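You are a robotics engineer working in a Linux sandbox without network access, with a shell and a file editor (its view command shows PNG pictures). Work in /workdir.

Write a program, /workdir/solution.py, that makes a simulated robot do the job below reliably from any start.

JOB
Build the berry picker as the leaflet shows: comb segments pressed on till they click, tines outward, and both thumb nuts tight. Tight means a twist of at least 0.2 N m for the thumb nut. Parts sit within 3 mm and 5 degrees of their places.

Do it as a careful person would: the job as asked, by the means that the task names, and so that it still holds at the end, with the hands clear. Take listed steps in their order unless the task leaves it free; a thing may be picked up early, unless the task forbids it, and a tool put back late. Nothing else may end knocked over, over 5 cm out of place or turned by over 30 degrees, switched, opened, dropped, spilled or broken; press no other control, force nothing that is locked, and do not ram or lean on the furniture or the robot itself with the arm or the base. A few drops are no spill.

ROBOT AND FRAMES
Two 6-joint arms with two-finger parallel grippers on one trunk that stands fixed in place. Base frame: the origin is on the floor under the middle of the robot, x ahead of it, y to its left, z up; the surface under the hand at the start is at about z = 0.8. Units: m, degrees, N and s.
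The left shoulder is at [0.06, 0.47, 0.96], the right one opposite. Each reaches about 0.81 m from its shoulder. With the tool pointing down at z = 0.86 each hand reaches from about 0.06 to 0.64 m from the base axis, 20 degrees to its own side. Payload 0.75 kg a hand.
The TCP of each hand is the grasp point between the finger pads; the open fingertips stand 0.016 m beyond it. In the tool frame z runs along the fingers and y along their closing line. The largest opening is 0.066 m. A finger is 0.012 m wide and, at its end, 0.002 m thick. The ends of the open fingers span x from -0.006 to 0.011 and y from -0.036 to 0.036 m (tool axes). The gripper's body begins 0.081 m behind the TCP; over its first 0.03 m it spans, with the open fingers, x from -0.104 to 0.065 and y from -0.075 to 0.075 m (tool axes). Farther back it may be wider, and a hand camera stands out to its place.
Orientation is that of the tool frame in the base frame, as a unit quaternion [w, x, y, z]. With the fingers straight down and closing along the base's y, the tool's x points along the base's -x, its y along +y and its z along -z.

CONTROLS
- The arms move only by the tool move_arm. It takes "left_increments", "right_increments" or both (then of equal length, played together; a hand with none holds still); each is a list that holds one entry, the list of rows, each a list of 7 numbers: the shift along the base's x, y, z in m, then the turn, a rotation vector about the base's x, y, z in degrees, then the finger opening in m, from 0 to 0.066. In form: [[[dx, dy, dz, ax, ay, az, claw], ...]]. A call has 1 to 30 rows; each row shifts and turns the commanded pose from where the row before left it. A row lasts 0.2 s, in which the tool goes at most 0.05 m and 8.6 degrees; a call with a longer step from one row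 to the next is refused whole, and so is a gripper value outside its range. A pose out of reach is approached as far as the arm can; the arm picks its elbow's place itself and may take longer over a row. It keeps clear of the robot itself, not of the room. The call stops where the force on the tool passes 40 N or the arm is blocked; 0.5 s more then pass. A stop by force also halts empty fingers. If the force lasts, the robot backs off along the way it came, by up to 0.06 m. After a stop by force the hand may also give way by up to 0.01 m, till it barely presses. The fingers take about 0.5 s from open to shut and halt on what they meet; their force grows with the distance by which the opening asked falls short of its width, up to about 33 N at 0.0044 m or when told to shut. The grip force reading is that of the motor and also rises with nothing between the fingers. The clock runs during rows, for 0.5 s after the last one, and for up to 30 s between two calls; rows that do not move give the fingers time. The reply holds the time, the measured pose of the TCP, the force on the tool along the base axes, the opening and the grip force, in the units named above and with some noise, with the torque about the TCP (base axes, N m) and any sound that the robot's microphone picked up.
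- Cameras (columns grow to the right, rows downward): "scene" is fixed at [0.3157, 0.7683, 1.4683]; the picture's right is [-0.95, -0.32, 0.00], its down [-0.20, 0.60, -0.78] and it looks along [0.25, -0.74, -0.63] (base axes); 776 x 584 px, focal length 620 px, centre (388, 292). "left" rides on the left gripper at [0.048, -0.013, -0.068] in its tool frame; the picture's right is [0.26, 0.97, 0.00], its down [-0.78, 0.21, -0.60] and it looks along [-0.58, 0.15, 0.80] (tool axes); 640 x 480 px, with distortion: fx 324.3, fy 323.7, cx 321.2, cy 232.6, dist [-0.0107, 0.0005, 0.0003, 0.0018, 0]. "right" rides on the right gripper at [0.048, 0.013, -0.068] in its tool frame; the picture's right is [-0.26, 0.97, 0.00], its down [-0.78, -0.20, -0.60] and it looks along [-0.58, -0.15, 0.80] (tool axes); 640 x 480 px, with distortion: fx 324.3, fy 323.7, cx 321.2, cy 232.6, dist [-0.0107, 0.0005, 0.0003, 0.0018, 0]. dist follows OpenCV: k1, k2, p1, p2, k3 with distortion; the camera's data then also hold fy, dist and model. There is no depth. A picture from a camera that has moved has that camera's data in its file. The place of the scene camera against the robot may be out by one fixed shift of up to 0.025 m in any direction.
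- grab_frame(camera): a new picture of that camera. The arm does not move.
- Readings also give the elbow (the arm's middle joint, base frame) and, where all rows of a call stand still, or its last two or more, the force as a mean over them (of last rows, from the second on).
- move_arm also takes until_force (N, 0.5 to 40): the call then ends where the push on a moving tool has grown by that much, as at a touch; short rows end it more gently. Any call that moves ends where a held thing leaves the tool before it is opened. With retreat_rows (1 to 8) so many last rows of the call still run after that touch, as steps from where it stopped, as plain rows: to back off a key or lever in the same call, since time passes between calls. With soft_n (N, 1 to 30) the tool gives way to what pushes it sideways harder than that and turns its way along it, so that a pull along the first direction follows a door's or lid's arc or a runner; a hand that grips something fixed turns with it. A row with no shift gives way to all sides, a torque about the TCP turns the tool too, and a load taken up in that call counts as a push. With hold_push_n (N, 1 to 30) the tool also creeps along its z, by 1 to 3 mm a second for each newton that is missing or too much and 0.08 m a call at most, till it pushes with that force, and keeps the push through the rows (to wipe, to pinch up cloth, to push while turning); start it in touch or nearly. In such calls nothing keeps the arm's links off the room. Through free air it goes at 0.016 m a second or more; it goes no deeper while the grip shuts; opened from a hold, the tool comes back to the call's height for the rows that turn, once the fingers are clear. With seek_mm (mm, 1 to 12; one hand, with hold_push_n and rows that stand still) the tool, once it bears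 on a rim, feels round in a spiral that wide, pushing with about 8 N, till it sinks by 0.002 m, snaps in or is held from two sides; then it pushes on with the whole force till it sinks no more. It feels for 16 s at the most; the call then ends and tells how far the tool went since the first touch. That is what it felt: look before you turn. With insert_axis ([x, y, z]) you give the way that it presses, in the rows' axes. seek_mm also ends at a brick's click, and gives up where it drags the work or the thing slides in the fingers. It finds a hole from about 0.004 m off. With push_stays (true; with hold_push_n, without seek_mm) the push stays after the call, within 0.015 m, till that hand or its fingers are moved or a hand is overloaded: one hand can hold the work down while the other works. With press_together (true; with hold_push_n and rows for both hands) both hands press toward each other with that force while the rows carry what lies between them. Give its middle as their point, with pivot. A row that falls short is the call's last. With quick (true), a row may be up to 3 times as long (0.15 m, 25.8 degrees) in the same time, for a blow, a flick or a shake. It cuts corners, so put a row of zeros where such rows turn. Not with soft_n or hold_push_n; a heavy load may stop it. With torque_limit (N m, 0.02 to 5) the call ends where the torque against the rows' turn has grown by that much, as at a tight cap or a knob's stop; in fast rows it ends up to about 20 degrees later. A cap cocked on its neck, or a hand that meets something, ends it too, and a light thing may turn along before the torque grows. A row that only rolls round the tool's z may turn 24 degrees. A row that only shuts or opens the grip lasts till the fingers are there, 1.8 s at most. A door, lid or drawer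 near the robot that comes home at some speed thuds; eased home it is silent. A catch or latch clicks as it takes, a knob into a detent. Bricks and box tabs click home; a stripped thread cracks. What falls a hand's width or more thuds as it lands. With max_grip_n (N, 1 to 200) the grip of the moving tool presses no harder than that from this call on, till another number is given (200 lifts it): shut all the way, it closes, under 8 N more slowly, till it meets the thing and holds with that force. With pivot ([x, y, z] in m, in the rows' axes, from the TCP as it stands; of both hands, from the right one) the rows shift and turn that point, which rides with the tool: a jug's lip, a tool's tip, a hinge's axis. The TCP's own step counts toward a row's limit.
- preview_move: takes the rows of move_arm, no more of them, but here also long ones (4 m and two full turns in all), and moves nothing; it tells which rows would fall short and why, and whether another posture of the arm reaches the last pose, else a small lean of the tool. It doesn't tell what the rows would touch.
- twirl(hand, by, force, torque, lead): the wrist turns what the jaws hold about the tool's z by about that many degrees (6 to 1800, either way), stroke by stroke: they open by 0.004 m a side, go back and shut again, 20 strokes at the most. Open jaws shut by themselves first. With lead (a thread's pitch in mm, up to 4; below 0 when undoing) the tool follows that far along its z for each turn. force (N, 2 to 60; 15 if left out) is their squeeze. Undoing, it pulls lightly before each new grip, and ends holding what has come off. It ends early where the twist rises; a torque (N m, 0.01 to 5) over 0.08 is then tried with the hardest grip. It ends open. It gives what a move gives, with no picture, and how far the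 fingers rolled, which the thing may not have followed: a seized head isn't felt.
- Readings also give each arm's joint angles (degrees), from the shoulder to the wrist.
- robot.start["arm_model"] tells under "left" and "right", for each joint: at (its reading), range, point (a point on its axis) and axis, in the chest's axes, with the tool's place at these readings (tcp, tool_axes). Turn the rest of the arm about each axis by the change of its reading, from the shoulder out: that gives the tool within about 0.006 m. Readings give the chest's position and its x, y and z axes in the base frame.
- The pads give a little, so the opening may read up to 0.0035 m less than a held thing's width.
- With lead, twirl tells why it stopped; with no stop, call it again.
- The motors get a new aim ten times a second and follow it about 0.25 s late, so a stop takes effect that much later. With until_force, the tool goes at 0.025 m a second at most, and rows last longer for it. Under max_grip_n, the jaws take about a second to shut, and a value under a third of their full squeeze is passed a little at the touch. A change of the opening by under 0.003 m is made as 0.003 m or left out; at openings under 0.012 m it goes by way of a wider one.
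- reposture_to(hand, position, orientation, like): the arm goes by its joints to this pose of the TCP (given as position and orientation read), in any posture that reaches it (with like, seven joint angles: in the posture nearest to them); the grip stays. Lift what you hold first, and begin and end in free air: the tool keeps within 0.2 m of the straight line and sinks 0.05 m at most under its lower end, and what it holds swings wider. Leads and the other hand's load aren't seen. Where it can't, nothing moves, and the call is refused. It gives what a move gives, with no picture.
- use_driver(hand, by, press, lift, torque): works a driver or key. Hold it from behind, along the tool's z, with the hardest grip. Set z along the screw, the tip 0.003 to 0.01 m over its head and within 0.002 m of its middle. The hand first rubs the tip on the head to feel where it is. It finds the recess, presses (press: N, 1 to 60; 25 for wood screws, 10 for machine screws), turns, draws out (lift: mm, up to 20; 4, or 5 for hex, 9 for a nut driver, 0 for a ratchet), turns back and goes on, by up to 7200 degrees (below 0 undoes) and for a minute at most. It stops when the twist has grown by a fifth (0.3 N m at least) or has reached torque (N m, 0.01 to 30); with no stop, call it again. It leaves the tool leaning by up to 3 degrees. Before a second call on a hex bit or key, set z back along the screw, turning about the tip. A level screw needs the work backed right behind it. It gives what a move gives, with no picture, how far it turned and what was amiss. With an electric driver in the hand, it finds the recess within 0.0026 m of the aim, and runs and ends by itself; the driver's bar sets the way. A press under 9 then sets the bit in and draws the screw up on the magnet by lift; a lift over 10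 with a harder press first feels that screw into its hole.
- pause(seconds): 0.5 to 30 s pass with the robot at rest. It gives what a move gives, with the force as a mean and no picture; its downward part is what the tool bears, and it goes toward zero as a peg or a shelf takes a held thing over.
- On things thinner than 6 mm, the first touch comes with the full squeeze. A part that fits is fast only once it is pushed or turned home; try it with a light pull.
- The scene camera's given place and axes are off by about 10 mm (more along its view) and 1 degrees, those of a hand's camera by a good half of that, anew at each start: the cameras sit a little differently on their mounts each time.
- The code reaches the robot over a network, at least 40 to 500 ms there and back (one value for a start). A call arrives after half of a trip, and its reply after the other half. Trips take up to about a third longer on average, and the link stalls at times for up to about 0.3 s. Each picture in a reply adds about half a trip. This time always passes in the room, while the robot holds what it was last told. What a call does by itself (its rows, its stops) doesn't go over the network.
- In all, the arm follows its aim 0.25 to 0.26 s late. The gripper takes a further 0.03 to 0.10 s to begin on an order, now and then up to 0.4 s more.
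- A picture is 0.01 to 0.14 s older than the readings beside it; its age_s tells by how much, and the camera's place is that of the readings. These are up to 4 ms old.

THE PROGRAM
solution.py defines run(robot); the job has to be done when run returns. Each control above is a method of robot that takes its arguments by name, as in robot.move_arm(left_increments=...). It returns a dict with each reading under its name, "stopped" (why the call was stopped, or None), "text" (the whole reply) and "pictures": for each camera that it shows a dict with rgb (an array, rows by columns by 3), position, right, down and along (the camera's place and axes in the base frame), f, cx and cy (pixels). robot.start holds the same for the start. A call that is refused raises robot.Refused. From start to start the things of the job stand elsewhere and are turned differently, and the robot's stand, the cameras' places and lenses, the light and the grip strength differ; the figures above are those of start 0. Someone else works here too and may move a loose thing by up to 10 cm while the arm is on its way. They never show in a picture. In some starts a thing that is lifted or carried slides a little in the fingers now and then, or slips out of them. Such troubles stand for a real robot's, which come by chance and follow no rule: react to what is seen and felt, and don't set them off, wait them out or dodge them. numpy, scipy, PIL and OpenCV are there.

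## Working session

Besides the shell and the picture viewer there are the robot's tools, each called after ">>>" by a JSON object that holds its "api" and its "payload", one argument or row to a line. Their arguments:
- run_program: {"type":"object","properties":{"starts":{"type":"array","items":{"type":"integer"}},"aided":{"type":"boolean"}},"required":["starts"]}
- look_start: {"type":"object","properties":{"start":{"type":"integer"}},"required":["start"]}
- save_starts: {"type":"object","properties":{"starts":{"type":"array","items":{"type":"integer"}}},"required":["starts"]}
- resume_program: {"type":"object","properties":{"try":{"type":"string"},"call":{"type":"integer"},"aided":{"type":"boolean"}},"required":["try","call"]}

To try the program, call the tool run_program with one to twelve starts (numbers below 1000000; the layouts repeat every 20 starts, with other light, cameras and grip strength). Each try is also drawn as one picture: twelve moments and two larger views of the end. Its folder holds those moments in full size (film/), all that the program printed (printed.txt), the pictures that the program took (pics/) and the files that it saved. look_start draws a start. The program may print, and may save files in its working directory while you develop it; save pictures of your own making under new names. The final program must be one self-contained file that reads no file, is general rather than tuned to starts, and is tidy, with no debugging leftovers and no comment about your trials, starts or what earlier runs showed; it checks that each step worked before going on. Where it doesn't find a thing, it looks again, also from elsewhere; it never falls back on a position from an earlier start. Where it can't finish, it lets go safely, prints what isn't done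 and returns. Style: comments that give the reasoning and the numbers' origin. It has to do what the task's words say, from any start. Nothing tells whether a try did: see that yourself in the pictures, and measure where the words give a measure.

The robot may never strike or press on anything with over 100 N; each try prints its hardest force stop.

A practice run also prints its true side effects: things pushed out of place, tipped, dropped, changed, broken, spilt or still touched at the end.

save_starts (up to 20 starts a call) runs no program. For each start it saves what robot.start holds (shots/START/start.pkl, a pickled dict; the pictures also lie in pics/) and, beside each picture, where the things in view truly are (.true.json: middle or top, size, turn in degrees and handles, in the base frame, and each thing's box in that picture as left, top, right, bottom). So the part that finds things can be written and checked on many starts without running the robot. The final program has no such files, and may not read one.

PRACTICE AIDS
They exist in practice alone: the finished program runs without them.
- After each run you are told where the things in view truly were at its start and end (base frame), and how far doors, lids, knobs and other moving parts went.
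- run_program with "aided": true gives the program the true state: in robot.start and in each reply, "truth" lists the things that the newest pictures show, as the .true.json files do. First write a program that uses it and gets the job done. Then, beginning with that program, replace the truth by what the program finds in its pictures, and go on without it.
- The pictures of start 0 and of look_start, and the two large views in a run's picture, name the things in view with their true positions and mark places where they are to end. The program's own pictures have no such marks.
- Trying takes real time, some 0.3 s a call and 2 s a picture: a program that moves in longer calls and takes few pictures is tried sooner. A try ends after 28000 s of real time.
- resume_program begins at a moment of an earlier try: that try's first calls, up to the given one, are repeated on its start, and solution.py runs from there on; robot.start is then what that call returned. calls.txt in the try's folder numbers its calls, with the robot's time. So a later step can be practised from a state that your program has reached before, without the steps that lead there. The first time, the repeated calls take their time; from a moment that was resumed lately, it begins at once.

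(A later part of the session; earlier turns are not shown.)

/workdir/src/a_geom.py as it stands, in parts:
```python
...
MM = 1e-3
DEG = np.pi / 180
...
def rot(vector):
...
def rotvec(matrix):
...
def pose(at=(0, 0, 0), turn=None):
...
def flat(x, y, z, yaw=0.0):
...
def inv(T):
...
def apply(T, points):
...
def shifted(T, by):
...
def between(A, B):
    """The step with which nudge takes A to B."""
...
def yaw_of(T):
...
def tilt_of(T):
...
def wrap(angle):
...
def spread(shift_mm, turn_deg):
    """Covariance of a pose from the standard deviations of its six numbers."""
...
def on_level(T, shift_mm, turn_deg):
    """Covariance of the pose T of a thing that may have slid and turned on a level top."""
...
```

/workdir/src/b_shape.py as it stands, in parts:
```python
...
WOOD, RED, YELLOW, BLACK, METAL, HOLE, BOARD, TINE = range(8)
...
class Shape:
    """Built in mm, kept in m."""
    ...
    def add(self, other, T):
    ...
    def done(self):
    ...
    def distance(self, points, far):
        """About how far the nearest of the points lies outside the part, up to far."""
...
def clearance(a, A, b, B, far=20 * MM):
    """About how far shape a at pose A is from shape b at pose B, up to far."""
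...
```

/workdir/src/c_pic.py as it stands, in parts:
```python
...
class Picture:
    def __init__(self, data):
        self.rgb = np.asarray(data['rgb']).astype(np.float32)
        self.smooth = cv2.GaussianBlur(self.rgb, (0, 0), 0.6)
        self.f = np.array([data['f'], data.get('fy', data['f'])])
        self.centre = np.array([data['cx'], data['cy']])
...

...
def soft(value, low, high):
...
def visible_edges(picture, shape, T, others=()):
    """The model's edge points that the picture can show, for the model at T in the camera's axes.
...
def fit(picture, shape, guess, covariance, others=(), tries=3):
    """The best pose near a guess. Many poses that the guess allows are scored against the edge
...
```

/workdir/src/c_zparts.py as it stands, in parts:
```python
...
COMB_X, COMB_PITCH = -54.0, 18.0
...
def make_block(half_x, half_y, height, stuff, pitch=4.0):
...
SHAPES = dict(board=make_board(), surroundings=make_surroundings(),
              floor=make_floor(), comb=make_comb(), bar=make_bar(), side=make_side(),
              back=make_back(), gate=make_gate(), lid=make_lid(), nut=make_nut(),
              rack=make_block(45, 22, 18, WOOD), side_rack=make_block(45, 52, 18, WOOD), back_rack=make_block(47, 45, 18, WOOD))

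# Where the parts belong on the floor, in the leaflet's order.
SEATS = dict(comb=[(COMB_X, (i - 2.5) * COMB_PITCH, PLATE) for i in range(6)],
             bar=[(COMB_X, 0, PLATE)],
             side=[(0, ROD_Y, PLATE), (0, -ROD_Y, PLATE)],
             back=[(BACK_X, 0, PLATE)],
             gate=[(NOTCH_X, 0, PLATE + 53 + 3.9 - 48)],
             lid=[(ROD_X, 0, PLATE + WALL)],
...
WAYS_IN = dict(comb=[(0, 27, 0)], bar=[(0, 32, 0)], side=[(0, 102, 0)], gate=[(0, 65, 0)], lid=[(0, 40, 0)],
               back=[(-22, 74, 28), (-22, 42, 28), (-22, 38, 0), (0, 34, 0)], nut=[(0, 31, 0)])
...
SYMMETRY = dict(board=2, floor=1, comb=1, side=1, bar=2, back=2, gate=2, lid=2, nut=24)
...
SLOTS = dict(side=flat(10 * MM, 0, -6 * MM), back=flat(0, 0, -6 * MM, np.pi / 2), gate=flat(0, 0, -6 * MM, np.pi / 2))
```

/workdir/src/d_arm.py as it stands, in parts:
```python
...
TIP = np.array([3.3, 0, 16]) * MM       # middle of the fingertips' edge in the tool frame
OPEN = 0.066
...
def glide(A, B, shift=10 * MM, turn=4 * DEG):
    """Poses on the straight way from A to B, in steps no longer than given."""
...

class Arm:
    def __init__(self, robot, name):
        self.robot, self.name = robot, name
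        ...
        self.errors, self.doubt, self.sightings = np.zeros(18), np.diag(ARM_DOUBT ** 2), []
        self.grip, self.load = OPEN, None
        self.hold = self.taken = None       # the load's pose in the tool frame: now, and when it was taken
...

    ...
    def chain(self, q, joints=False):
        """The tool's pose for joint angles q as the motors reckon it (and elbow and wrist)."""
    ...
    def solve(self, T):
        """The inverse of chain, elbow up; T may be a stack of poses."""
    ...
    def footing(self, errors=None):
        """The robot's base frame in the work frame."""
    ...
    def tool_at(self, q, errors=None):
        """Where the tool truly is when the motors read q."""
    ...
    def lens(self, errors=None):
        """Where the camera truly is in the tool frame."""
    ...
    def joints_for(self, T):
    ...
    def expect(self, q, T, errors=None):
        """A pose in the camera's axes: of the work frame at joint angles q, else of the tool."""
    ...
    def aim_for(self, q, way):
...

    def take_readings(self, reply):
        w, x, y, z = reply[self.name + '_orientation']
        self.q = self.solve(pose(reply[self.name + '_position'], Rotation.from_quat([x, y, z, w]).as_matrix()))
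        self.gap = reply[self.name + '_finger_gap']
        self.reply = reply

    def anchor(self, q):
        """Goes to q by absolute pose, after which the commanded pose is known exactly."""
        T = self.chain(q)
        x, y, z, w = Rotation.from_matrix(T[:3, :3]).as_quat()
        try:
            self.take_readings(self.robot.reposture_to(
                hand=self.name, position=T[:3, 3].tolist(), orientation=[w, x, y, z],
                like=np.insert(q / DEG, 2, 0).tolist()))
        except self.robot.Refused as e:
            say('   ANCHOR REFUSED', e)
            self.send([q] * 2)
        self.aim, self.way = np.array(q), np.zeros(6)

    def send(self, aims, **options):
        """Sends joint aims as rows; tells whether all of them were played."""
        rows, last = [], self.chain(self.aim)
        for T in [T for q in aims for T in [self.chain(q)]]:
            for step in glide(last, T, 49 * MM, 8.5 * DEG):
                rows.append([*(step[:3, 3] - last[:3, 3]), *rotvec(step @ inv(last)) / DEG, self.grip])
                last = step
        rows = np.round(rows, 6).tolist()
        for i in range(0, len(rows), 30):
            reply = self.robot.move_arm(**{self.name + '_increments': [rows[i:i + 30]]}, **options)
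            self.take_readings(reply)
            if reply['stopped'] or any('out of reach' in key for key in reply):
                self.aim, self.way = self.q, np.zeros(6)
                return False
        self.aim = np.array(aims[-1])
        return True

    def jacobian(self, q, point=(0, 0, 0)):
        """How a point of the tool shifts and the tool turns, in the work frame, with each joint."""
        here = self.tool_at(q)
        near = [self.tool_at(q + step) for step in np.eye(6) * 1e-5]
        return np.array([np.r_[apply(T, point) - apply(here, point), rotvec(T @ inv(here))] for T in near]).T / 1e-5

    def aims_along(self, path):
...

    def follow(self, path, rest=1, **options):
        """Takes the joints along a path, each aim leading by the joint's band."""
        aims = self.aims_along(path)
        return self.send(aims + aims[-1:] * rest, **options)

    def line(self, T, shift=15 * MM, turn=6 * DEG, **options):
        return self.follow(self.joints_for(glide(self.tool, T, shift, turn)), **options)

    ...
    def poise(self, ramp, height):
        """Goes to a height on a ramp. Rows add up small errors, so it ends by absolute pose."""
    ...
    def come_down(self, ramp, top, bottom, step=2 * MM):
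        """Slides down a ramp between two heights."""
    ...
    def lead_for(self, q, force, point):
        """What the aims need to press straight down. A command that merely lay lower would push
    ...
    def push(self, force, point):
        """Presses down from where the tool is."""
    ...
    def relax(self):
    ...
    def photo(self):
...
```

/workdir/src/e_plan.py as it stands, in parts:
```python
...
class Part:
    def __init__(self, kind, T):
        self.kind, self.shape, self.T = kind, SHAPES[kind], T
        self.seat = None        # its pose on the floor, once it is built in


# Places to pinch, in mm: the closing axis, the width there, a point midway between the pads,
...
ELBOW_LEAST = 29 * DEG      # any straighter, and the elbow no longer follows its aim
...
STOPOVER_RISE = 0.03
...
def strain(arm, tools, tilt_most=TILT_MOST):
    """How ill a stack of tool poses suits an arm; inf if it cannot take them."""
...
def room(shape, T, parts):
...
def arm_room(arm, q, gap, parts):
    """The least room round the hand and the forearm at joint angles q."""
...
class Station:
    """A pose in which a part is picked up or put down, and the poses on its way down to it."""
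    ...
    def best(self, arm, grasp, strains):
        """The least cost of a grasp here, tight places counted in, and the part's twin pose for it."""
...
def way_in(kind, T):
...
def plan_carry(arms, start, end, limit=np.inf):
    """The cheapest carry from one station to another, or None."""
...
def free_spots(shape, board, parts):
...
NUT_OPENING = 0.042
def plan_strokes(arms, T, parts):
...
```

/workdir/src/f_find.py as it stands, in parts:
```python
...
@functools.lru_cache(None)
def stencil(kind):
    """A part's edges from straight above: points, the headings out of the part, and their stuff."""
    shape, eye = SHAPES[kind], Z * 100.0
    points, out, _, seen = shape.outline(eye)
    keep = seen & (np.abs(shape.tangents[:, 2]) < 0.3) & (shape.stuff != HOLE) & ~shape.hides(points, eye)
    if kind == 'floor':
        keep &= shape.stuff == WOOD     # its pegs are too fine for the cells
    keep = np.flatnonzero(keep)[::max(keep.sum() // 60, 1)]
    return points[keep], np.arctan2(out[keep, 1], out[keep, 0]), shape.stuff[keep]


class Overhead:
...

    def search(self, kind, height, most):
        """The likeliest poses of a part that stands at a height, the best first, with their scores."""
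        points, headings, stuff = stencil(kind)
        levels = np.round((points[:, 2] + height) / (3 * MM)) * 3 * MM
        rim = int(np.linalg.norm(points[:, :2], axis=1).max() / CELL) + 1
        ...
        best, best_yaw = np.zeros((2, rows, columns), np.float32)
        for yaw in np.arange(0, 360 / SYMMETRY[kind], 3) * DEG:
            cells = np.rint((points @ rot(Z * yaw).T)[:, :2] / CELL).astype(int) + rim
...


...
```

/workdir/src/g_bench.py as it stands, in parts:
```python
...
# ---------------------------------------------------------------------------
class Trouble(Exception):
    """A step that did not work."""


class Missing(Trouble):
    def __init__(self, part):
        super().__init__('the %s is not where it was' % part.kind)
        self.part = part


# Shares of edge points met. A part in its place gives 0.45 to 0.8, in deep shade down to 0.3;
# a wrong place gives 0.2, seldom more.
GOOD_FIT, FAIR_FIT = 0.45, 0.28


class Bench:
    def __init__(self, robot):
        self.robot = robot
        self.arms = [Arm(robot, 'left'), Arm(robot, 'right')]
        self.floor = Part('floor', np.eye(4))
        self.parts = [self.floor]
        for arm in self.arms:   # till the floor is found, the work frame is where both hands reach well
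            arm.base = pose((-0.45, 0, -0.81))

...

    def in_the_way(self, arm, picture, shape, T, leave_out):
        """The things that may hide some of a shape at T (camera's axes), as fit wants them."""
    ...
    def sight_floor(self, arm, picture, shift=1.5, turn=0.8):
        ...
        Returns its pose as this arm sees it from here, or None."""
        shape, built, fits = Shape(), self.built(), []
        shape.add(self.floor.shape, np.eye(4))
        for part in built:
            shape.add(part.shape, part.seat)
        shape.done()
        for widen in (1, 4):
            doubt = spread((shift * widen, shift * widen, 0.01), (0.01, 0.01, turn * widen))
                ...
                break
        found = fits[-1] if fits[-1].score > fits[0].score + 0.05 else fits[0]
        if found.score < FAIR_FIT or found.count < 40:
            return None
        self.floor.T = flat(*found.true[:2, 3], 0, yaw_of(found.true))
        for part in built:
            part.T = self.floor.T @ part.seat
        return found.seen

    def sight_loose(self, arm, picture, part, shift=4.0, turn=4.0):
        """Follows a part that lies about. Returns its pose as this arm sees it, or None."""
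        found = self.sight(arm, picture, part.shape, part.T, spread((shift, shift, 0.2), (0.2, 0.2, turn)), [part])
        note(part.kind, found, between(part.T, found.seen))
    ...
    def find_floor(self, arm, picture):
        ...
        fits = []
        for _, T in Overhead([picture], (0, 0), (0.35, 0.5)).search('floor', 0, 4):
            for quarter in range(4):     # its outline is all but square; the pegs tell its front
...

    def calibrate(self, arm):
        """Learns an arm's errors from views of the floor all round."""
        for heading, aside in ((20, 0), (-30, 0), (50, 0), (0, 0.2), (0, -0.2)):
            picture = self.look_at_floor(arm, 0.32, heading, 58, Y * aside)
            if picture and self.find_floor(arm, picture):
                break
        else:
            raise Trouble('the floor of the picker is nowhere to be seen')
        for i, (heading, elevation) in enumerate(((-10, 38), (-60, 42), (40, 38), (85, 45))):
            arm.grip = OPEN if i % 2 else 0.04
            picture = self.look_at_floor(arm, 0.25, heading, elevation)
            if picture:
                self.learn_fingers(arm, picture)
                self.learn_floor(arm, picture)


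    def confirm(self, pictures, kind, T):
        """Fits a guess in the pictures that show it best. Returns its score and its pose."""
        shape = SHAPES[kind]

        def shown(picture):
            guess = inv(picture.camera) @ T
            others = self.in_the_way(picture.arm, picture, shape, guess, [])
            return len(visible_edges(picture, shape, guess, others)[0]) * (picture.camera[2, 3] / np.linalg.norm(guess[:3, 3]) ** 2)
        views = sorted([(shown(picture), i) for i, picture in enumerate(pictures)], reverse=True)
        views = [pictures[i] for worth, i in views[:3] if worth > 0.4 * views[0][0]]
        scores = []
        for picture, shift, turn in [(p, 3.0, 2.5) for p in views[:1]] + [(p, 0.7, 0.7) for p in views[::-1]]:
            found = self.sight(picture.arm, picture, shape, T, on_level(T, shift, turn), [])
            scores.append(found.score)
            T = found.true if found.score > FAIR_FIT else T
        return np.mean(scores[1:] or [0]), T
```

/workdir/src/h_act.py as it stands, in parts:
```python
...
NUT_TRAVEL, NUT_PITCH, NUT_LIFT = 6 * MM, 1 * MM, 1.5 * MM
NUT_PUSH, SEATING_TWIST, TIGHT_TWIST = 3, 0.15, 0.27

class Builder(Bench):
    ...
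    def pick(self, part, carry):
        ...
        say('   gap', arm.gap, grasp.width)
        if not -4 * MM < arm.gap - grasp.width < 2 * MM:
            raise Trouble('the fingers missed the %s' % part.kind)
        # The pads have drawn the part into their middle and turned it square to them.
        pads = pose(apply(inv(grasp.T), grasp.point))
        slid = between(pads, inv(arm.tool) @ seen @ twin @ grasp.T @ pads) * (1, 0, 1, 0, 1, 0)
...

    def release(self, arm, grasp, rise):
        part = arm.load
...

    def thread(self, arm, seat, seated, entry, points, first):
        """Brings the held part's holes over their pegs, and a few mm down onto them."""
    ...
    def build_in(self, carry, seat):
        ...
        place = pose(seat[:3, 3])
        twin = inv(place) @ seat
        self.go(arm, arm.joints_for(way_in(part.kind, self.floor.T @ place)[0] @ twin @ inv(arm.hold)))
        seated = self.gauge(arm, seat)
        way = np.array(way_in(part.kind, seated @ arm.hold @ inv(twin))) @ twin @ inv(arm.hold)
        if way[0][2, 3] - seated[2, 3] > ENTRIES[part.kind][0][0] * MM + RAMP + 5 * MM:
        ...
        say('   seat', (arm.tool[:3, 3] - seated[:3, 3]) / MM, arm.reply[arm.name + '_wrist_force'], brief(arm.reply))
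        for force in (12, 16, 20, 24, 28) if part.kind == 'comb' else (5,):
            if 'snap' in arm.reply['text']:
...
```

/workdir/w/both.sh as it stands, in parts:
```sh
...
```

```bash
cd /workdir && python - <<'EOF'
s=open('src/f_find.py').read()
s=s.replace('''def stencil(kind):
    """A part's edges from straight above: points, the headings out of the part, and their stuff."""
    shape, eye = SHAPES[kind], Z * 100.0
''','''def stencil(shape):
    """A shape's edges from straight above: points, the headings out of the shape, and their stuff."""
    eye = Z * 100.0
''').replace('''    if kind == 'floor':
        keep &= shape.stuff == WOOD     # its pegs are too fine for the cells
''','''    if WOOD in shape.stuff:
        keep &= shape.stuff != METAL    # the floor's pegs are too fine for the cells
''').replace('''    def search(self, kind, height, most):
        """The likeliest poses of a part that stands at a height, the best first, with their scores."""
        points, headings, stuff = stencil(kind)
''','''    def search(self, shape, height, most, symmetry=1):
        """The likeliest poses of a shape that stands at a height, the best first, with their scores."""
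        points, headings, stuff = stencil(shape)
''').replace("360 / SYMMETRY[kind]","360 / symmetry")
open('src/f_find.py','w').write(s+'\n')

s=open('src/c_zparts.py').read()
s=s.replace(", side_rack=make_block(45, 52, 18, WOOD), back_rack=make_block(47, 45, 18, WOOD))",", tines=make_block(39, 52, 40, TINE))")
s+='''# The mounted tines stand out over the board, 11 mm above it; nothing may lie under them.
TINES_AT = flat(-104 * MM, 0, -15 * MM)
'''
open('src/c_zparts.py','w').write(s)

s=open('src/d_arm.py').read()
s=s.replace('''class Arm:
''','''class Trouble(Exception):
    """A step that did not work."""


class Missing(Trouble):
    def __init__(self, part):
        super().__init__('the %s is not where it was' % part.kind)
        self.part = part


class Arm:
''')
old=s[s.index("    def take_readings"):s.index("    def jacobian")]
new='''    def take_readings(self, reply):
        w, x, y, z = reply[self.name + '_orientation']
        self.q = self.solve(pose(reply[self.name + '_position'], Rotation.from_quat([x, y, z, w]).as_matrix()))
        self.gap = reply[self.name + '_finger_gap']
        self.clicked |= 'snap' in reply['text'] or 'click' in reply['text']
        self.reply = reply

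    def check_load(self):
        """Even the thinnest part, the gate, keeps the fingers 3 mm apart."""
        if self.load and self.gap < 1.2 * MM:
            part, self.load, self.grip = self.load, None, 0.02
            part.T = self.tool @ self.hold
            say('DROPPED', part.kind, part.T[:3, 3])
            raise Missing(part)

    def anchor(self, q):
        """Goes to q by absolute pose, after which the commanded pose is known exactly."""
        T = self.chain(q)
        x, y, z, w = Rotation.from_matrix(T[:3, :3]).as_quat()
        try:
            self.take_readings(self.robot.reposture_to(
                hand=self.name, position=T[:3, 3].tolist(), orientation=[w, x, y, z],
                like=np.insert(q / DEG, 2, 0).tolist()))
            self.aim = np.array(q)
            if self.reply['stopped']: say('ANCHOR STOPPED', brief(self.reply))
        except self.robot.Refused as e:
            say('ANCHOR REFUSED', e)
            self.play([q] * 2)
        self.way = np.zeros(6)
        self.check_load()

    def play(self, aims):
        """Sends joint aims as rows; tells whether all of them were played."""
        rows, last = [], self.chain(self.aim)
        for T in map(self.chain, aims):
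            for step in glide(last, T, 49 * MM, 8.5 * DEG):
                rows.append([*(step[:3, 3] - last[:3, 3]), *rotvec(step @ inv(last)) / DEG, self.grip])
                last = step
        rows = np.round(rows, 6).tolist()
        for i in range(0, len(rows), 30):
            try:
                self.take_readings(self.robot.move_arm(**{self.name + '_increments': [rows[i:i + 30]]}))
                cut_short = self.reply['stopped'] or any('out of reach' in key for key in self.reply)
                if cut_short: say('STOPPED', brief(self.reply), self.reply[self.name + '_wrist_force'])
            except self.robot.Refused as e:
                say('REFUSED', e)
                cut_short = True
            if cut_short:
                self.aim = self.q
                return False
        self.aim = np.array(aims[-1])
        return True

    def send(self, aims):
        """Like play. A stop leaves the commanded pose unknown, so the arm is anchored where it is."""
        played = self.play(aims)
        if not played:
            self.anchor(self.aim_for(self.q, np.zeros(6)))
        self.check_load()
        return played

'''
s=s.replace(old,new)
s=s.replace("self.grip, self.load = OPEN, None","self.grip, self.load, self.clicked = OPEN, None, False")
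s=s.replace("rest=1, **options):","rest=1):").replace("aims[-1:] * rest, **options)","aims[-1:] * rest)")
s=s.replace("turn=6 * DEG, **options):","turn=6 * DEG, rest=1):").replace("shift, turn)), **options)","shift, turn)), rest)")
open('src/d_arm.py','w').write(s)

s=open('src/g_bench.py').read()
s=s[:s.index("class Trouble")]+s[s.index("# Shares of edge"):]
s=s.replace('''GOOD_FIT, FAIR_FIT = 0.45, 0.28
''','''GOOD_FIT, FAIR_FIT = 0.45, 0.28
SEARCH_FIT = 0.37       # the best of many wrong places scores higher than a single one
# What a survey looks for. A side has a back's shape and a nose on top, so sides are sought first.
STOCK = dict(board=1, side=2, back=1, gate=1, lid=1, bar=1, nut=2, comb=6)
# Where each hand looks straight down, on its own side of the floor: together they see all of the board twice.
SURVEY = np.array([(0.1, 0.18, 0), (-0.1, 0.12, 0), (-0.08, 0.32, 0), (0.08, 0.3, 0)])
''')
s=s.replace('''        self.floor = Part('floor', np.eye(4))
        self.parts = [self.floor]
''','''        self.floor, self.board = Part('floor', np.eye(4)), None
        self.parts = [self.floor]
        self.chance = np.random.default_rng(0)
''')
s=s.replace('''    def in_the_way(''','''    def loose(self, *kinds):
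        return [p for p in self.besides() if p.kind in (kinds or SEATS) and p.seat is None]

    def lacking(self, kind):
        return STOCK[kind] - sum(p.kind == kind for p in self.parts)

    def assembly(self):
        """The floor with all that is built on it, as one shape."""
        shape = Shape()
        shape.add(self.floor.shape, np.eye(4))
        for part in self.built():
            shape.add(part.shape, part.seat)
        return shape.done()

    def move_floor(self, T):
        self.floor.T = flat(*T[:2, 3], 0, yaw_of(T))
        for part in self.built():
            part.T = self.floor.T @ part.seat

    def in_the_way(''')
s=s.replace('''        shape, built, fits = Shape(), self.built(), []
        shape.add(self.floor.shape, np.eye(4))
        for part in built:
            shape.add(part.shape, part.seat)
        shape.done()
''','''        shape, built, fits = self.assembly(), self.built(), []
''').replace('''        self.floor.T = flat(*found.true[:2, 3], 0, yaw_of(found.true))
        for part in built:
            part.T = self.floor.T @ part.seat
''','''        self.move_floor(found.true)
''').replace("fits[0].score + 0.05 else","fits[0].score + 0.08 else")
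s=s.replace("spread((shift, shift, 0.2), (0.2, 0.2, turn)), [part])","on_level(part.T, shift, turn), [part])")
s=s.replace(".search('floor', 0, 4)",".search(self.floor.shape, 0, 4)")
s=s[:s.index("    def calibrate(self")]+'''    def calibrate(self, arm):
        """Learns an arm's errors from views of the floor all round. Returns the pictures."""
        unlearnt = arm.base, arm.errors, arm.doubt
        for heading, aside in ((20, 0), (-30, 0), (50, 0), (0, 0.2), (0, -0.2), (10, 0)):
            (arm.base, arm.errors, arm.doubt), arm.sightings = unlearnt, []
            pictures, agreed = [self.look_at_floor(arm, 0.32, heading, 58, Y * aside)], 0
            if not pictures[0] or not self.find_floor(arm, pictures[0]):
                continue
            for i, view in enumerate(((-10, 38), (-60, 42), (40, 38), (85, 45))):
                arm.grip = OPEN if i % 2 else 0.04
                picture = self.look_at_floor(arm, 0.25, *view)
                if picture:
                    self.learn_fingers(arm, picture)
                    agreed += self.learn_floor(arm, picture)
                    pictures.append(picture)
                if i == 1 and not agreed:
                    break
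            if agreed >= 2:
                return pictures
        raise Trouble('the floor of the picker is nowhere to be seen')

    def look_down(self, target, arm=None):
        """A picture from above. No two are taken from quite the same place, so that a second
        look has other shadows and glare."""
        arm = arm or self.arms[int(apply(inv(self.arms[0].footing()), target)[1] < 0)]
        arm.grip = arm.grip if arm.load else OPEN
        return self.look(arm, target * (1, 1, 0), Z * 0.34 + self.chance.uniform(-0.02, 0.02, 3), up=0.1)

    def confirm(self, pictures, shape, T, leave_out=()):
        """Fits a guess in the three pictures that show it best. Returns its score and its pose."""
        def worth(picture):
            guess = inv(picture.camera) @ T
            others = self.in_the_way(picture.arm, picture, shape, guess, leave_out)
            return len(visible_edges(picture, shape, guess, others)[0]) * picture.camera[2, 3] / (guess[:3, 3] ** 2).sum()
        worths = np.array([worth(picture) for picture in pictures])
        views = [pictures[i] for i in np.argsort(-worths)[:3] if worths[i] > 0.4 * worths.max()]
        scores = []
        for picture, shift, turn in [(p, 3.0, 2.5) for p in views[:1]] + [(p, 0.7, 0.7) for p in views[::-1]]:
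            found = self.sight(picture.arm, picture, shape, T, on_level(T, shift, turn), leave_out)
            scores.append(found.score)
            T = found.true if found.score > FAIR_FIT else T
        return np.mean(scores[1:] or [0]), T

    def discover(self, pictures, middle=(0, 0), half=(0.3, 0.52)):
        """Searches pictures for the things that are not accounted for."""
        pictures = [picture for picture in pictures if picture]
        overhead = Overhead(pictures, middle, half)
        for kind in filter(self.lacking, STOCK if pictures else ()):
            shape, finds = SHAPES[kind], []
            heights = [0] if kind == 'board' else [0, 6 * MM if kind in SLOTS else -12 * MM]
            for height in heights:
                for likely, T in overhead.search(shape, height, self.lacking(kind) + 3, SYMMETRY[kind]):
                    guesses = [T] if height >= 0 else []
                    if self.board and height <= 0:
                        settled = resting(shape, T, self.board.T)
                        guesses += [] if np.allclose(settled, T, atol=1 * MM) else [settled]
                    finds += [(likely, *self.confirm(pictures, shape, guess)) for guess in guesses]
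            for likely, score, T in sorted(finds, key=lambda find: -find[0] / 2 - find[1]):
                if score > SEARCH_FIT and self.lacking(kind) and not any(
                        overlap(shape, T, p.shape, p.T) for p in self.besides() if p.kind in ('floor', *SEATS)):
                    say('found', kind, '%.2f %.2f' % (likely, score), (T[:3, 3] / MM).round(), round(yaw_of(T) / DEG), round(tilt_of(T) / DEG))
                    self.take_in(Part(kind, T))

    def take_in(self, part):
        self.parts.append(part)
        if part.kind == 'board':
            self.board, part.T = part, flat(*part.T[:2, 3], 0, wrap(2 * yaw_of(part.T)) / 2)
            self.parts.append(Part('surroundings', part.T))
        elif part.kind in SLOTS and part.T[2, 3] > 3 * MM:
            self.parts.append(Part('rack', part.T @ SLOTS[part.kind]))

    def get_ready(self):
        """Finds the floor, learns both arms' errors by it, and takes stock."""
        pictures = []
        for arm in self.arms:
            arm.anchor(arm.park)
        for arm in self.arms:
            arm.base = self.arms[0].footing()
            pictures += self.calibrate(arm)
            for target in SURVEY * (1, -arm.sign, 1):
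                picture = self.look_down(target, arm)
                if picture:
                    self.learn_floor(arm, picture)
                    pictures.append(picture)
        for picture in pictures:
            picture.camera = picture.arm.tool_at(picture.q) @ picture.arm.lens()
        self.discover(pictures)
        for _ in range(2):
            if any(map(self.lacking, STOCK)):
                self.survey()
        if not self.board:
            raise Trouble('the board is nowhere to be seen')

    def survey(self):
        self.discover([self.look_down(target + self.chance.uniform(-0.04, 0.04, 3), arm)
                       for arm in self.arms for target in SURVEY * (1, -arm.sign, 1)])

    def find_again(self, part):
        """Searches for a part round the place where it was, and then everywhere."""
        middle = part.T[:3, 3]
        if part is not self.floor and part in self.parts:
            self.parts.remove(part)
        pictures = [self.look_down(middle + rot(Z * angle * DEG) @ X * 0.05) for angle in (60, 180, 300)]
        if part is not self.floor:
            self.discover(pictures, middle[:2], (0.22, 0.22))
            return self.survey() if self.lacking(part.kind) else None
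        pictures, shape = [picture for picture in pictures if picture], self.assembly()
        score, T = max((self.confirm(pictures, shape, T, [part, *self.built()])
                        for _, T in Overhead(pictures, middle[:2], (0.26, 0.26)).search(shape, 0, 6)),
                       key=lambda find: find[0])
        say('floor again', score, between(part.T, T) / SC)
        if score < FAIR_FIT:
            raise Missing(part)
        self.move_floor(T)
'''
open('src/g_bench.py','w').write(s)
s=open('src/b_shape.py').read()
s+='''

def overlap(a, A, b, B):
    """Whether the two shapes would have to pass through each other."""
    cores = apply(inv(A) @ B, [corners.mean(0) for corners in b.corners])
    return clearance(a, A, b, B) < -3 * MM or a.distance(cores, 1 * MM) < -1 * MM
'''
open('src/b_shape.py','w').write(s)
EOF
grep -n "heard" -r runs/019_start6/log.txt runs/017_start6/log.txt runs/014_start6/log.txt | cut -c1-220 | head -8; python - <<'EOF'
import pickle
s=pickle.load(open('/workdir/shots/0/start.pkl','rb'));print(s.keys());print(s.get('text'))
EOF
```

```text
runs/017_start6/log.txt:24:   push 12 [ 0.73 -0.8  -1.07] [-4.3, 6.7, 16.0] time_s: 351.8 | heard: snap
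runs/014_start6/log.txt:65:   push 12 [ 0.74  0.19 -0.93] [2.6, -4.1, 18.6] time_s: 113.9 | heard: snap
runs/014_start6/log.txt:95:   push 8 [-0.06  0.37  0.83] [-0.7, 0.0, 11.2] time_s: 161.2 | heard: snap
runs/014_start6/log.txt:129:   push 16 [-0.26  0.38 -0.56] [3.6, -6.2, 23.7] time_s: 205.3 | heard: snap
runs/014_start6/log.txt:170:   push 12 [-0.07 -0.27 -0.09] [0.5, 0.5, 17.7] time_s: 263.2 | heard: snap
runs/014_start6/log.txt:206:   push 12 [ 0.27 -0.67 -0.11] [-0.2, -1.5, 20.2] time_s: 306.8 | heard: snap
dict_keys(['stopped', 'text', 'time_s', 'left_position', 'left_orientation', 'left_wrist_force', 'left_moment', 'left_finger_gap', 'left_gripper_force', 'left_joint angles', 'left_elbow', 'right_position', 'right_orientation', 'right_wrist_force', 'right_moment', 'right_finger_gap', 'right_gripper_force', 'right_joint angles', 'right_elbow', 'chest position', 'chest axes', 'pictures', 'arm_model'])
time_s: 0.0
left_position: [0.3316, 0.1226, 1.0239]
left_orientation: [-0.008, 0.002, 1.0, 0.009]
left_wrist_force: [-0.1, 0.5, -0.2]
left_moment: [-0.02, 0.0, 0.03]
left_finger_gap: 0.0659
left_gripper_force: 0.0
left_joint angles: [51.9, 17.2, 0.0, 73.8, 0.1, 90.4, 51.7]
left_elbow: [0.1501, 0.3549, 1.229]
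right_position: [0.3118, -0.1675, 1.0825]
right_orientation: [-0.007, -0.001, 1.0, -0.008]
right_wrist_force: [0.4, 1.0, 0.6]
right_moment: [-0.02, 0.04, 0.01]
right_finger_gap: 0.0659
right_gripper_force: 0.2
right_joint angles: [50.2, 7.8, 0.0, 75.9, 0.0, 97.5, 50.0]
right_elbow: [0.124, -0.3939, 1.2491]
chest position: [0.0001, -0.0001, 0.9601]
chest axes: [[1.0, 0.0, 0.0], [0.0, 1.0, 0.0], [0.0, 0.0, 1.0]]
```

```bash
cd /workdir && cp src/h_act.py w/h_act_old.txt && python - <<'EOF'
s=open('src/c_pic.py').read()
s=s.replace('''        self.rgb = np.asarray(data['rgb']).astype(np.float32)
        self.smooth = cv2.GaussianBlur(self.rgb, (0, 0), 0.6)
''','''        self.rgb = np.asarray(data['rgb'])
        self.smooth = cv2.GaussianBlur(self.rgb.astype(np.float32), (0, 0), 0.6)
''')
open('src/c_pic.py','w').write(s)
s=open('src/c_zparts.py').read()
s=s.replace("SEATS = dict(comb=[(COMB_X, (i - 2.5) * COMB_PITCH","SEATS = dict(comb=[(COMB_X, (2.5 - i) * COMB_PITCH")
open('src/c_zparts.py','w').write(s)
s=open('src/e_plan.py').read()
s=s.replace('''        self.seat = None        # its pose on the floor, once it is built in
''','''        self.seat = None        # its pose on the floor, once it is built in
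        self.turns = 0.0        # how far a nut has been screwed on
''')
open('src/e_plan.py','w').write(s)

s=open('src/h_act.py').read()
s=s.replace("NUT_PUSH, SEATING_TWIST, TIGHT_TWIST = 3, 0.15, 0.27","NUT_PUSH, SEATING_TWIST, TIGHT_TWIST, FULL_TWIST = 3, 0.14, 0.26, 0.32")
s=s.replace('''        if not -4 * MM < arm.gap - grasp.width < 2 * MM:
            raise Trouble('the fingers missed the %s' % part.kind)
''','''        if not -4 * MM < arm.gap - grasp.width < 2 * MM:
            self.squeeze(arm, grasp.opening)
            raise Missing(part)
''')
old=s[s.index("    def release("):s.index("    def thread(")]
new='''    def release(self, arm, rise):
        part, arm.load = arm.load, None
        part.T = arm.tool @ arm.hold
        self.squeeze(arm, round(arm.gap + 11 * MM, 3))
        arm.line(shifted(arm.tool, Z * rise), shift=8 * MM)

    def check_reach(self, arm, tool):
        """A part that has turned in the fingers may call for a pose that the plan did not foresee."""
        q = arm.joints_for(tool)
        if q[2] < ELBOW_LEAST - 6 * DEG or q[4] > 126 * DEG or arm_room(
                arm, q, round(arm.gap, 3), self.besides()) < -3 * MM:
            raise Trouble('the %s sits too crooked in the fingers' % arm.load.kind)

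    def put_down(self, arm, T):
        part = arm.load
        self.check_reach(arm, T @ inv(arm.hold))
        self.go(arm, arm.joints_for(shifted(T @ inv(arm.hold), Z * STOPOVER_RISE)))
        self.sight_load(arm, arm.photo())
        tool = T @ inv(arm.hold)
        self.check_reach(arm, tool)
        ramp = arm.ramp(tool, TIP)
        arm.poise(ramp, RAMP)
        arm.come_down(ramp, RAMP, -3 * MM, step=3 * MM)
        say('   put down', between(tool, arm.tool) / SC)
        if arm.tool[2, 3] - tool[2, 3] > 6 * MM:
            raise Trouble('the %s meets something before it is down' % part.kind)
        arm.relax()
        self.release(arm, 35 * MM)
        part.T = flat(*part.T[:2, 3], 0, yaw_of(part.T))

    def set_aside(self, arm):
        """Puts the held part on whatever free spot suits the way it sits in the fingers."""
        spots, rooms = free_spots(arm.load.shape, self.board.T, [*self.besides(), self.tine_space()])
        tools = spots @ inv(arm.hold)
        costs = (strain(arm, tools, 85 * DEG) + 10 * soft(rooms, 30 * MM, 5 * MM) + self.chance.random(len(spots))
                 + 3 * np.linalg.norm(tools[:, :3, 3] - arm.tool[:3, 3], axis=1))
        for i in np.argsort(costs)[:np.isfinite(costs).sum()]:
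            if rooms[i] > 5 * MM and arm_room(arm, arm.joints_for(tools[i]), 0.04, self.besides()) > 0:
                return self.put_down(arm, spots[i])
        raise Trouble('no place to put the %s down' % arm.load.kind)

    def gauge(self, arm, seat):
        """Looks at the held part and the floor together. Returns the tool's pose for the seat."""
        picture = arm.photo()
        if not self.sight_load(arm, picture):
            say('   NOT SEEN in the hand')
        floor = self.sight_floor(arm, picture)
        if floor is None:
            raise Missing(self.floor)
        self.check_reach(arm, floor @ seat @ inv(arm.hold))
        return floor @ seat @ inv(arm.hold)

'''
s=s.replace(old,new)
s=s.replace('''        twin = inv(place) @ seat
        self.go(''','''        twin = inv(place) @ seat
        arm.clicked = False
        self.check_reach(arm, self.floor.T @ seat @ inv(arm.hold))
        self.go(''')
s=s[:s.index("        for force in (12, 16, 20, 24, 28)")]+'''        for force in (12, 16, 20, 24, 28, 32) if part.kind == 'comb' else (5,):
            if arm.clicked:
                break
            arm.push(force, apply(arm.hold, carry.grasp.point))
            say('   push', force, (arm.tool[:3, 3] - seated[:3, 3]) / MM, arm.reply[arm.name + '_wrist_force'], brief(arm.reply))
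        arm.relax()
        seated = self.gauge(arm, seat)
        off = between(seated @ arm.hold, arm.tool @ arm.hold)
        say('   SEATED', part.kind, off / SC, arm.clicked)
        if not arm.clicked and off[2] > dict(comb=0.7, nut=9).get(part.kind, 2.5) * MM:
            raise Trouble('the %s does not go home' % part.kind)
        self.release(arm, 40 * MM)
        part.seat = shifted(seat, Z * NUT_TRAVEL * (part.kind == 'nut'))
        part.T = self.floor.T @ part.seat
        self.inspect(arm, part)
        return part

    def inspect(self, arm, part):
        picture = arm.photo()
        floor = self.sight_floor(arm, picture)
        if floor is None:
            return
        guess = arm.expect(picture.q, floor @ part.seat)
        others = self.in_the_way(arm, picture, part.shape, guess, [part])
        home, off = (fit(picture, part.shape, guess, doubt, others) for doubt in (spread(0.5, 0.5), spread((1.5, 1.5, 5), 3)))
        say('   INSPECT', part.kind, '%.2f %.2f n%d' % (home.score, off.score, home.count), between(guess, home.T) / SC, between(guess, off.T) / SC)

    def tighten(self, nut):
        """Runs a nut down its rod in long strokes, then pulls it tight in a short one."""
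        seat = pose(np.r_[nut.seat[:2, 3], SEATS['nut'][0][2] * MM])
        plan = plan_strokes(self.arms, self.floor.T @ shifted(seat, Z * NUT_LIFT), self.besides(nut))
        if plan is None:
            raise Trouble('no hand can turn the nut')
        arm, grasp, first, last = plan
        say('strokes', arm.name, grasp.lean, first / DEG, last / DEG)
        point, floor, began = apply(inv(grasp.T), grasp.point), self.floor.T, self.floor.T
        short = (first + last) / 2 + np.linspace(17.5, -17.5, 8) * DEG
        angle = short[0]

        def path(end, rise=0.0):
            nonlocal angle
            height = NUT_LIFT + (nut.seat[2, 3] - seat[2, 3]) / 2 + rise
            angles, angle = np.linspace(angle, end, int(abs(end - angle) / (7.5 * DEG)) + 2)[1:], end
            return arm.joints_for(np.array([floor @ seat @ flat(0, 0, height, a) @ grasp.T for a in angles]))

        def turn_to(end, push):
            qs = path(end)
            if not arm.send([aim + arm.lead_for(q, push, point) for q, aim in zip(qs, arm.aims_along(qs))]):
                raise Trouble('the hand was stopped at the nut')
            axis = arm.chain(arm.q)[:3, 2]
            say('      turn %.0f tool %.2f up %.2f' % (end / DEG, arm.reply[arm.name + '_moment'] @ axis / axis[2], arm.reply[arm.name + '_moment'][2]), arm.gap, arm.reply[arm.name + '_wrist_force'], between(arm.tool_at(qs[-1]), arm.tool) / SC)
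            return arm.reply[arm.name + '_moment'] @ axis / axis[2]

        def stroke(angles, enough):
            nonlocal floor
            arm.follow(path(angles[0], 1 * MM), rest=0)
            arm.anchor(arm.aims_along(path(angle))[0])
            floor = self.sight_floor(arm, arm.photo())
            nut_report(self, arm)
            if floor is None or abs(between(began, floor)[5]) > 8 * DEG:
                raise Missing(self.floor)
            arm.grip = 0.0
            arm.follow(path(angle), rest=0)
            if not -4 * MM < arm.gap - grasp.width < 2 * MM:
                raise Trouble('the fingers missed the nut')
            peak = 0.0
            for end in angles[1:]:
                nut.turns += (angle - end) / (2 * np.pi)
                peak = max(peak, turn_to(end, NUT_PUSH) - idle)
                if peak > enough:
                    break
            say('   STROKE total %.2f peak %.2f' % (nut.turns, peak), arm.reply[arm.name + '_gripper_force'], brief(arm.reply))
            nut.seat = shifted(seat, Z * max(NUT_TRAVEL - nut.turns * NUT_PITCH, 0))
            arm.relax()
            self.squeeze(arm, NUT_OPENING)
            return peak

        arm.grip = NUT_OPENING
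        self.go(arm, path(angle, 35 * MM)[0])
        floor = self.sight_floor(arm, arm.photo())
        if floor is None:
            raise Missing(self.floor)
        arm.line(arm.tool_at(path(angle, 4 * MM)[0]), shift=8 * MM, rest=0)
        arm.anchor(arm.aims_along(path(angle))[0])
        idle = np.mean([turn_to(end, 0) for end in short[1:7]][1:])
        twist, pulls = 0.0, 0
        while nut.turns < 9 and pulls < 5:
            if twist > SEATING_TWIST:
                twist = stroke(short, FULL_TWIST)
                pulls += twist > SEATING_TWIST
                if twist > TIGHT_TWIST:
                    arm.line(shifted(arm.tool, Z * 40 * MM), shift=8 * MM)
                    self.inspect(arm, nut)
                    return nut_report(self, arm)
            else:
                pieces = 1 if nut.turns < 4 else round((first - last) / (20 * DEG))
                twist = stroke(np.linspace(first, last, pieces + 1), SEATING_TWIST)
        raise Trouble('the nut does not get tight')

    def tine_space(self):
        return Part('tines', self.floor.T @ TINES_AT)

    def clear_tine_space(self):
        """Moves away what lies where the tines will be. A single comb may stay if it is the first to go on."""
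        for _ in range(8):
            space = self.tine_space()
            there = [p for p in self.loose() if clearance(space.shape, space.T, p.shape, p.T) < 4 * MM]
            there.sort(key=lambda p: p.kind == 'comb')
            if not there or (len(there) == 1 and there[0].kind == 'comb'):
                return there
            for part in there:
                start = Station(part.kind, part.T, self.besides(part))
                carry = plan_stopover(self.arms, start, None, self.board.T, [space])[1]
                if carry:
                    say('carry', part.kind, carry.arm.name, 'out of the way', carry.start[:3, 3], carry.end[:3, 3])
                    self.pick(part, carry)
                    self.put_down(carry.arm, carry.end)
                    break
            else:
                break
        return []

    def carry_to_seat(self, kind, seat):
        """Builds in the handiest part of a kind, by way of a free spot if need be."""
        for _ in range(4):
            best, direct, chosen, carry = np.inf, False, None, None
            for part in (kind == 'comb' and self.clear_tine_space()) or self.loose(kind):
                start = Station(kind, part.T, self.besides(part))
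                end = Station(kind, self.floor.T @ seat, self.besides(part), way_in(kind, self.floor.T @ seat))
                plan = plan_carry(self.arms, start, end, best)
                if plan:
                    best, direct, chosen, carry = plan.cost, True, part, plan
                if best > 2.5:
                    cost, plan = plan_stopover(self.arms, start, end, self.board.T, [self.tine_space()], best - 2.5)
                    if plan:
                        best, direct, chosen, carry = cost + 2.5, False, part, plan
            if carry is None:
                raise Trouble('no way to bring a %s to its place' % kind)
            say('carry', kind, carry.arm.name, 'direct' if direct else 'stopover', round(best, 1), 'lean', carry.grasp.lean, carry.start[:3, 3], carry.end[:3, 3])
            self.pick(chosen, carry)
            if direct:
                return self.build_in(carry, inv(self.floor.T) @ carry.end)
            self.put_down(carry.arm, carry.end)
        raise Trouble('the %s gets no nearer to its place' % kind)

    def withdraw(self):
        """Takes the hands straight up from the work, and empties them."""
        for arm in self.arms:
            if not arm.load and arm.grip < 0.01:
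                self.squeeze(arm, round(arm.gap + 12 * MM, 3))
            rise = 0.04 if arm.tool[2, 3] < 0.13 else 0
            if arm.load and room(arm.load.shape, arm.tool @ arm.hold, [self.floor]) < 10 * MM:
                rise = (SEATS[arm.load.kind][0][2] + WAYS_IN[arm.load.kind][0][1]) * MM - (arm.tool @ arm.hold)[2, 3]
            if rise > 0:
                arm.line(shifted(arm.tool, Z * rise), shift=5 * MM)
            if arm.load:
                self.set_aside(arm)

    def persist(self, step, *arguments):
        """Tries a step till it has worked. In between it clears up, and looks again at what it has lost track of."""
        trouble = None
        for attempt in range(7):
            try:
                if trouble:
                    self.withdraw()
                    if attempt % 3 == 0:
                        self.parts = self.besides(*self.loose())
                        self.survey()
                    if isinstance(trouble, Missing) and trouble.part in self.parts:
                        self.find_again(trouble.part)
                return step(*arguments)
            except Trouble as new:
                say('TROUBLE', new)
                trouble = new
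                on_trouble(self)
        raise trouble

    def build(self):
        done = 0
        for kind, seats in SEATS.items():
            for seat in seats:
                done += 1
                if done > len(self.built()):
                    self.last = self.parts.index(self.persist(self.carry_to_seat, kind, pose(np.array(seat) * MM))) if False else None
                    part = self.persist(self.carry_to_seat, kind, pose(np.array(seat) * MM))
                    report(self); checkpoint(self, kind)
                for nut in self.built():
                    if nut.kind == 'nut' and not nut.turns:
                        self.persist(self.tighten, nut)
                        report(self); checkpoint(self, 'tight')

    def hands_clear(self):
        self.withdraw()
        for arm in self.arms:
            self.travel(arm, arm.park)
'''
s=s.replace("                    self.last = self.parts.index(self.persist(self.carry_to_seat, kind, pose(np.array(seat) * MM))) if False else None\n","")
open('src/h_act.py','w').write(s)
open('w/r9.py','w').write('''

def on_trouble(b):
    b.robot.grab_frame(camera='scene')
    print('TRUE', [(KIND.get(t['name'], t['name']), *(apply(inv(b.F), t['centre']) / MM).round().tolist(), t.get('yaw'), t.get('tilt')) for t in b.robot.truth_now if t['name'] in KIND or 'rack' in t['name']] if hasattr(b, 'F') else '')
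    checkpoint(b, 'trouble')
    b.troubles = getattr(b, 'troubles', 0) + 1
    if b.troubles > 6: raise SystemExit('too many troubles')


@quiet
def run(robot):
    robot = Tap(robot)
    try:
        if robot.start['time_s'] > 0: b = auto_restore(Builder, robot)
        else:
            b = BENCH[0] = Builder(robot); print(time.strftime('%H:%M:%S'))
            b.get_ready()
            if hasattr(robot, 'truth_now'):
                robot.grab_frame(camera='scene'); b.truth0 = robot.truth_now
                b.F = [F for c in robot.calls for F in truths(c['r'].get('truth') or [], 'picker floor')][0]
            checkpoint(b, 'ready')
        b.build()
        print('ALL DONE')
    except (Trouble, SystemExit) as e: print('END', e)
    b.hands_clear()
''')
EOF
w/mk.sh w/dev.py w/r9.py
cd w; cat > t40.py <<'EOF'
from sv import *
import eng
import sys,time
eng.say=lambda *a:None
for s in map(int,sys.argv[1].split(',')):
    b,P,top,tr,oth=setup(s);tr.append(('board',flat(.02,0,0)))
    t0=time.time();b.parts=[b.floor];b.board=None
    b.discover(P);o=[]
    for p in b.parts:
        e=[between(U,p.T) for k,U in tr if k==p.kind]
        if e:
            e=min(e,key=lambda e:np.linalg.norm(e[:2]));sy=SYMMETRY[p.kind]
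            if np.linalg.norm(e[:3])>.003 or abs(wrap(e[5]*sy)/sy)>8*DEG: o.append((p.kind,(e/SC).round().tolist()))
    print(s,'lacking',[k for k in STOCK if b.lacking(k)],o,round(time.time()-t0,1))
EOF
sed -i 's/p.rgb=cv2.imdecode(d\[.rgb.\],1).astype(np.float32);p.smooth=cv2.GaussianBlur(p.rgb,/p.rgb=cv2.imdecode(d["rgb"],1);p.smooth=cv2.GaussianBlur(p.rgb.astype(np.float32),/' pv.py
./both.sh t40.py
```

```text
20 lacking [] [('back', [3.0, -1.0, -6.0, 0.0, -0.0, 180.0]), ('gate', [1.0, -1.0, -6.0, 0.0, 0.0, -0.0]), ('nut', [0.0, -1.0, -4.0, -0.0, 0.0, 21.0]), ('nut', [1.0, -2.0, -4.0, -0.0, -0.0, -80.0])] 41.5
21 lacking ['back'] [('side', [52.0, -484.0, -6.0, 0.0, -0.0, 89.0]), ('gate', [1.0, 2.0, -6.0, -0.0, 0.0, -0.0]), ('nut', [-0.0, -1.0, -4.0, -0.0, -0.0, -100.0]), ('nut', [1.0, -1.0, -4.0, -0.0, 0.0, 62.0])] 41.4
23 lacking [] [('nut', [-0.0, -1.0, -4.0, -0.0, 0.0, -19.0])] 41.6
24 lacking [] [('nut', [-2.0, 1.0, -4.0, 0.0, -0.0, 99.0]), ('nut', [2.0, -0.0, -4.0, 0.0, -0.0, 144.0])] 42.2
25 lacking [] [('nut', [1.0, 0.0, -4.0, 0.0, -0.0, 139.0]), ('nut', [1.0, 1.0, -4.0, 0.0, 0.0, -158.0])] 42.1
27 lacking [] [('board', [1.0, -3.0, 0.0, 0.0, 0.0, -0.0]), ('back', [2.0, -1.0, -6.0, -0.0, -0.0, 180.0]), ('nut', [-2.0, 1.0, -4.0, -0.0, 0.0, -95.0]), ('nut', [-1.0, -1.0, -4.0, -0.0, -0.0, 9.0])] 39.6
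28 lacking [] [('nut', [0.0, 2.0, -4.0, 0.0, 0.0, -154.0]), ('nut', [-0.0, -1.0, -4.0, -0.0, 0.0, -22.0])] 41.5
29 lacking ['side'] [('nut', [0.0, 1.0, -4.0, 0.0, 0.0, -166.0]), ('nut', [-1.0, -2.0, -4.0, -0.0, 0.0, 18.0])] 41.6
31 lacking [] [('nut', [1.0, -2.0, -4.0, -0.0, -0.0, -94.0]), ('nut', [-1.0, 0.0, -4.0, -0.0, -0.0, 113.0])] 41.2
32 lacking [] [('board', [2.0, -4.0, 0.0, 0.0, 0.0, -1.0]), ('gate', [0.0, -5.0, -6.0, -0.0, 0.0, 0.0]), ('nut', [0.0, -1.0, -4.0, 0.0, 0.0, 50.0]), ('nut', [-1.0, 1.0, -4.0, -0.0, 0.0, -159.0])] 41.6
34 lacking ['back'] [('side', [51.0, -459.0, -0.0, 0.0, -1.0, -90.0]), ('gate', [3.0, -3.0, -6.0, -0.0, -0.0, -0.0]), ('nut', [-1.0, 1.0, -4.0, 0.0, 0.0, -59.0]), ('nut', [-1.0, -1.0, -4.0, -0.0, 0.0, -16.0])] 41.5
35 lacking [] [('back', [3.0, -0.0, -6.0, -0.0, -0.0, 180.0]), ('nut', [1.0, 2.0, -4.0, 0.0, -0.0, 115.0])] 40.9
```

```bash
cd /workdir/w && cat > t41.py <<'EOF'
from sv import *
out=[]
for s in (21,23,32,34):
    b,P,top,tr,oth=setup(s)
    L=[]
    for k,T in tr:
        if k!='nut': continue
        for p in P:
            g=inv(p.camera)@T
            if len(visible_edges(p,SHAPES['nut'],g)[0])>60: L.append((np.linalg.norm(g[:3,3]),p,g))
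    for d,p,g in sorted(L,key=lambda x:x[0])[:2]:
        out.append(draw(p,[(SHAPES['nut'],g)],4,(300,300)))
mont(out,4)
EOF
python t41.py
```

```text
(no output)
```

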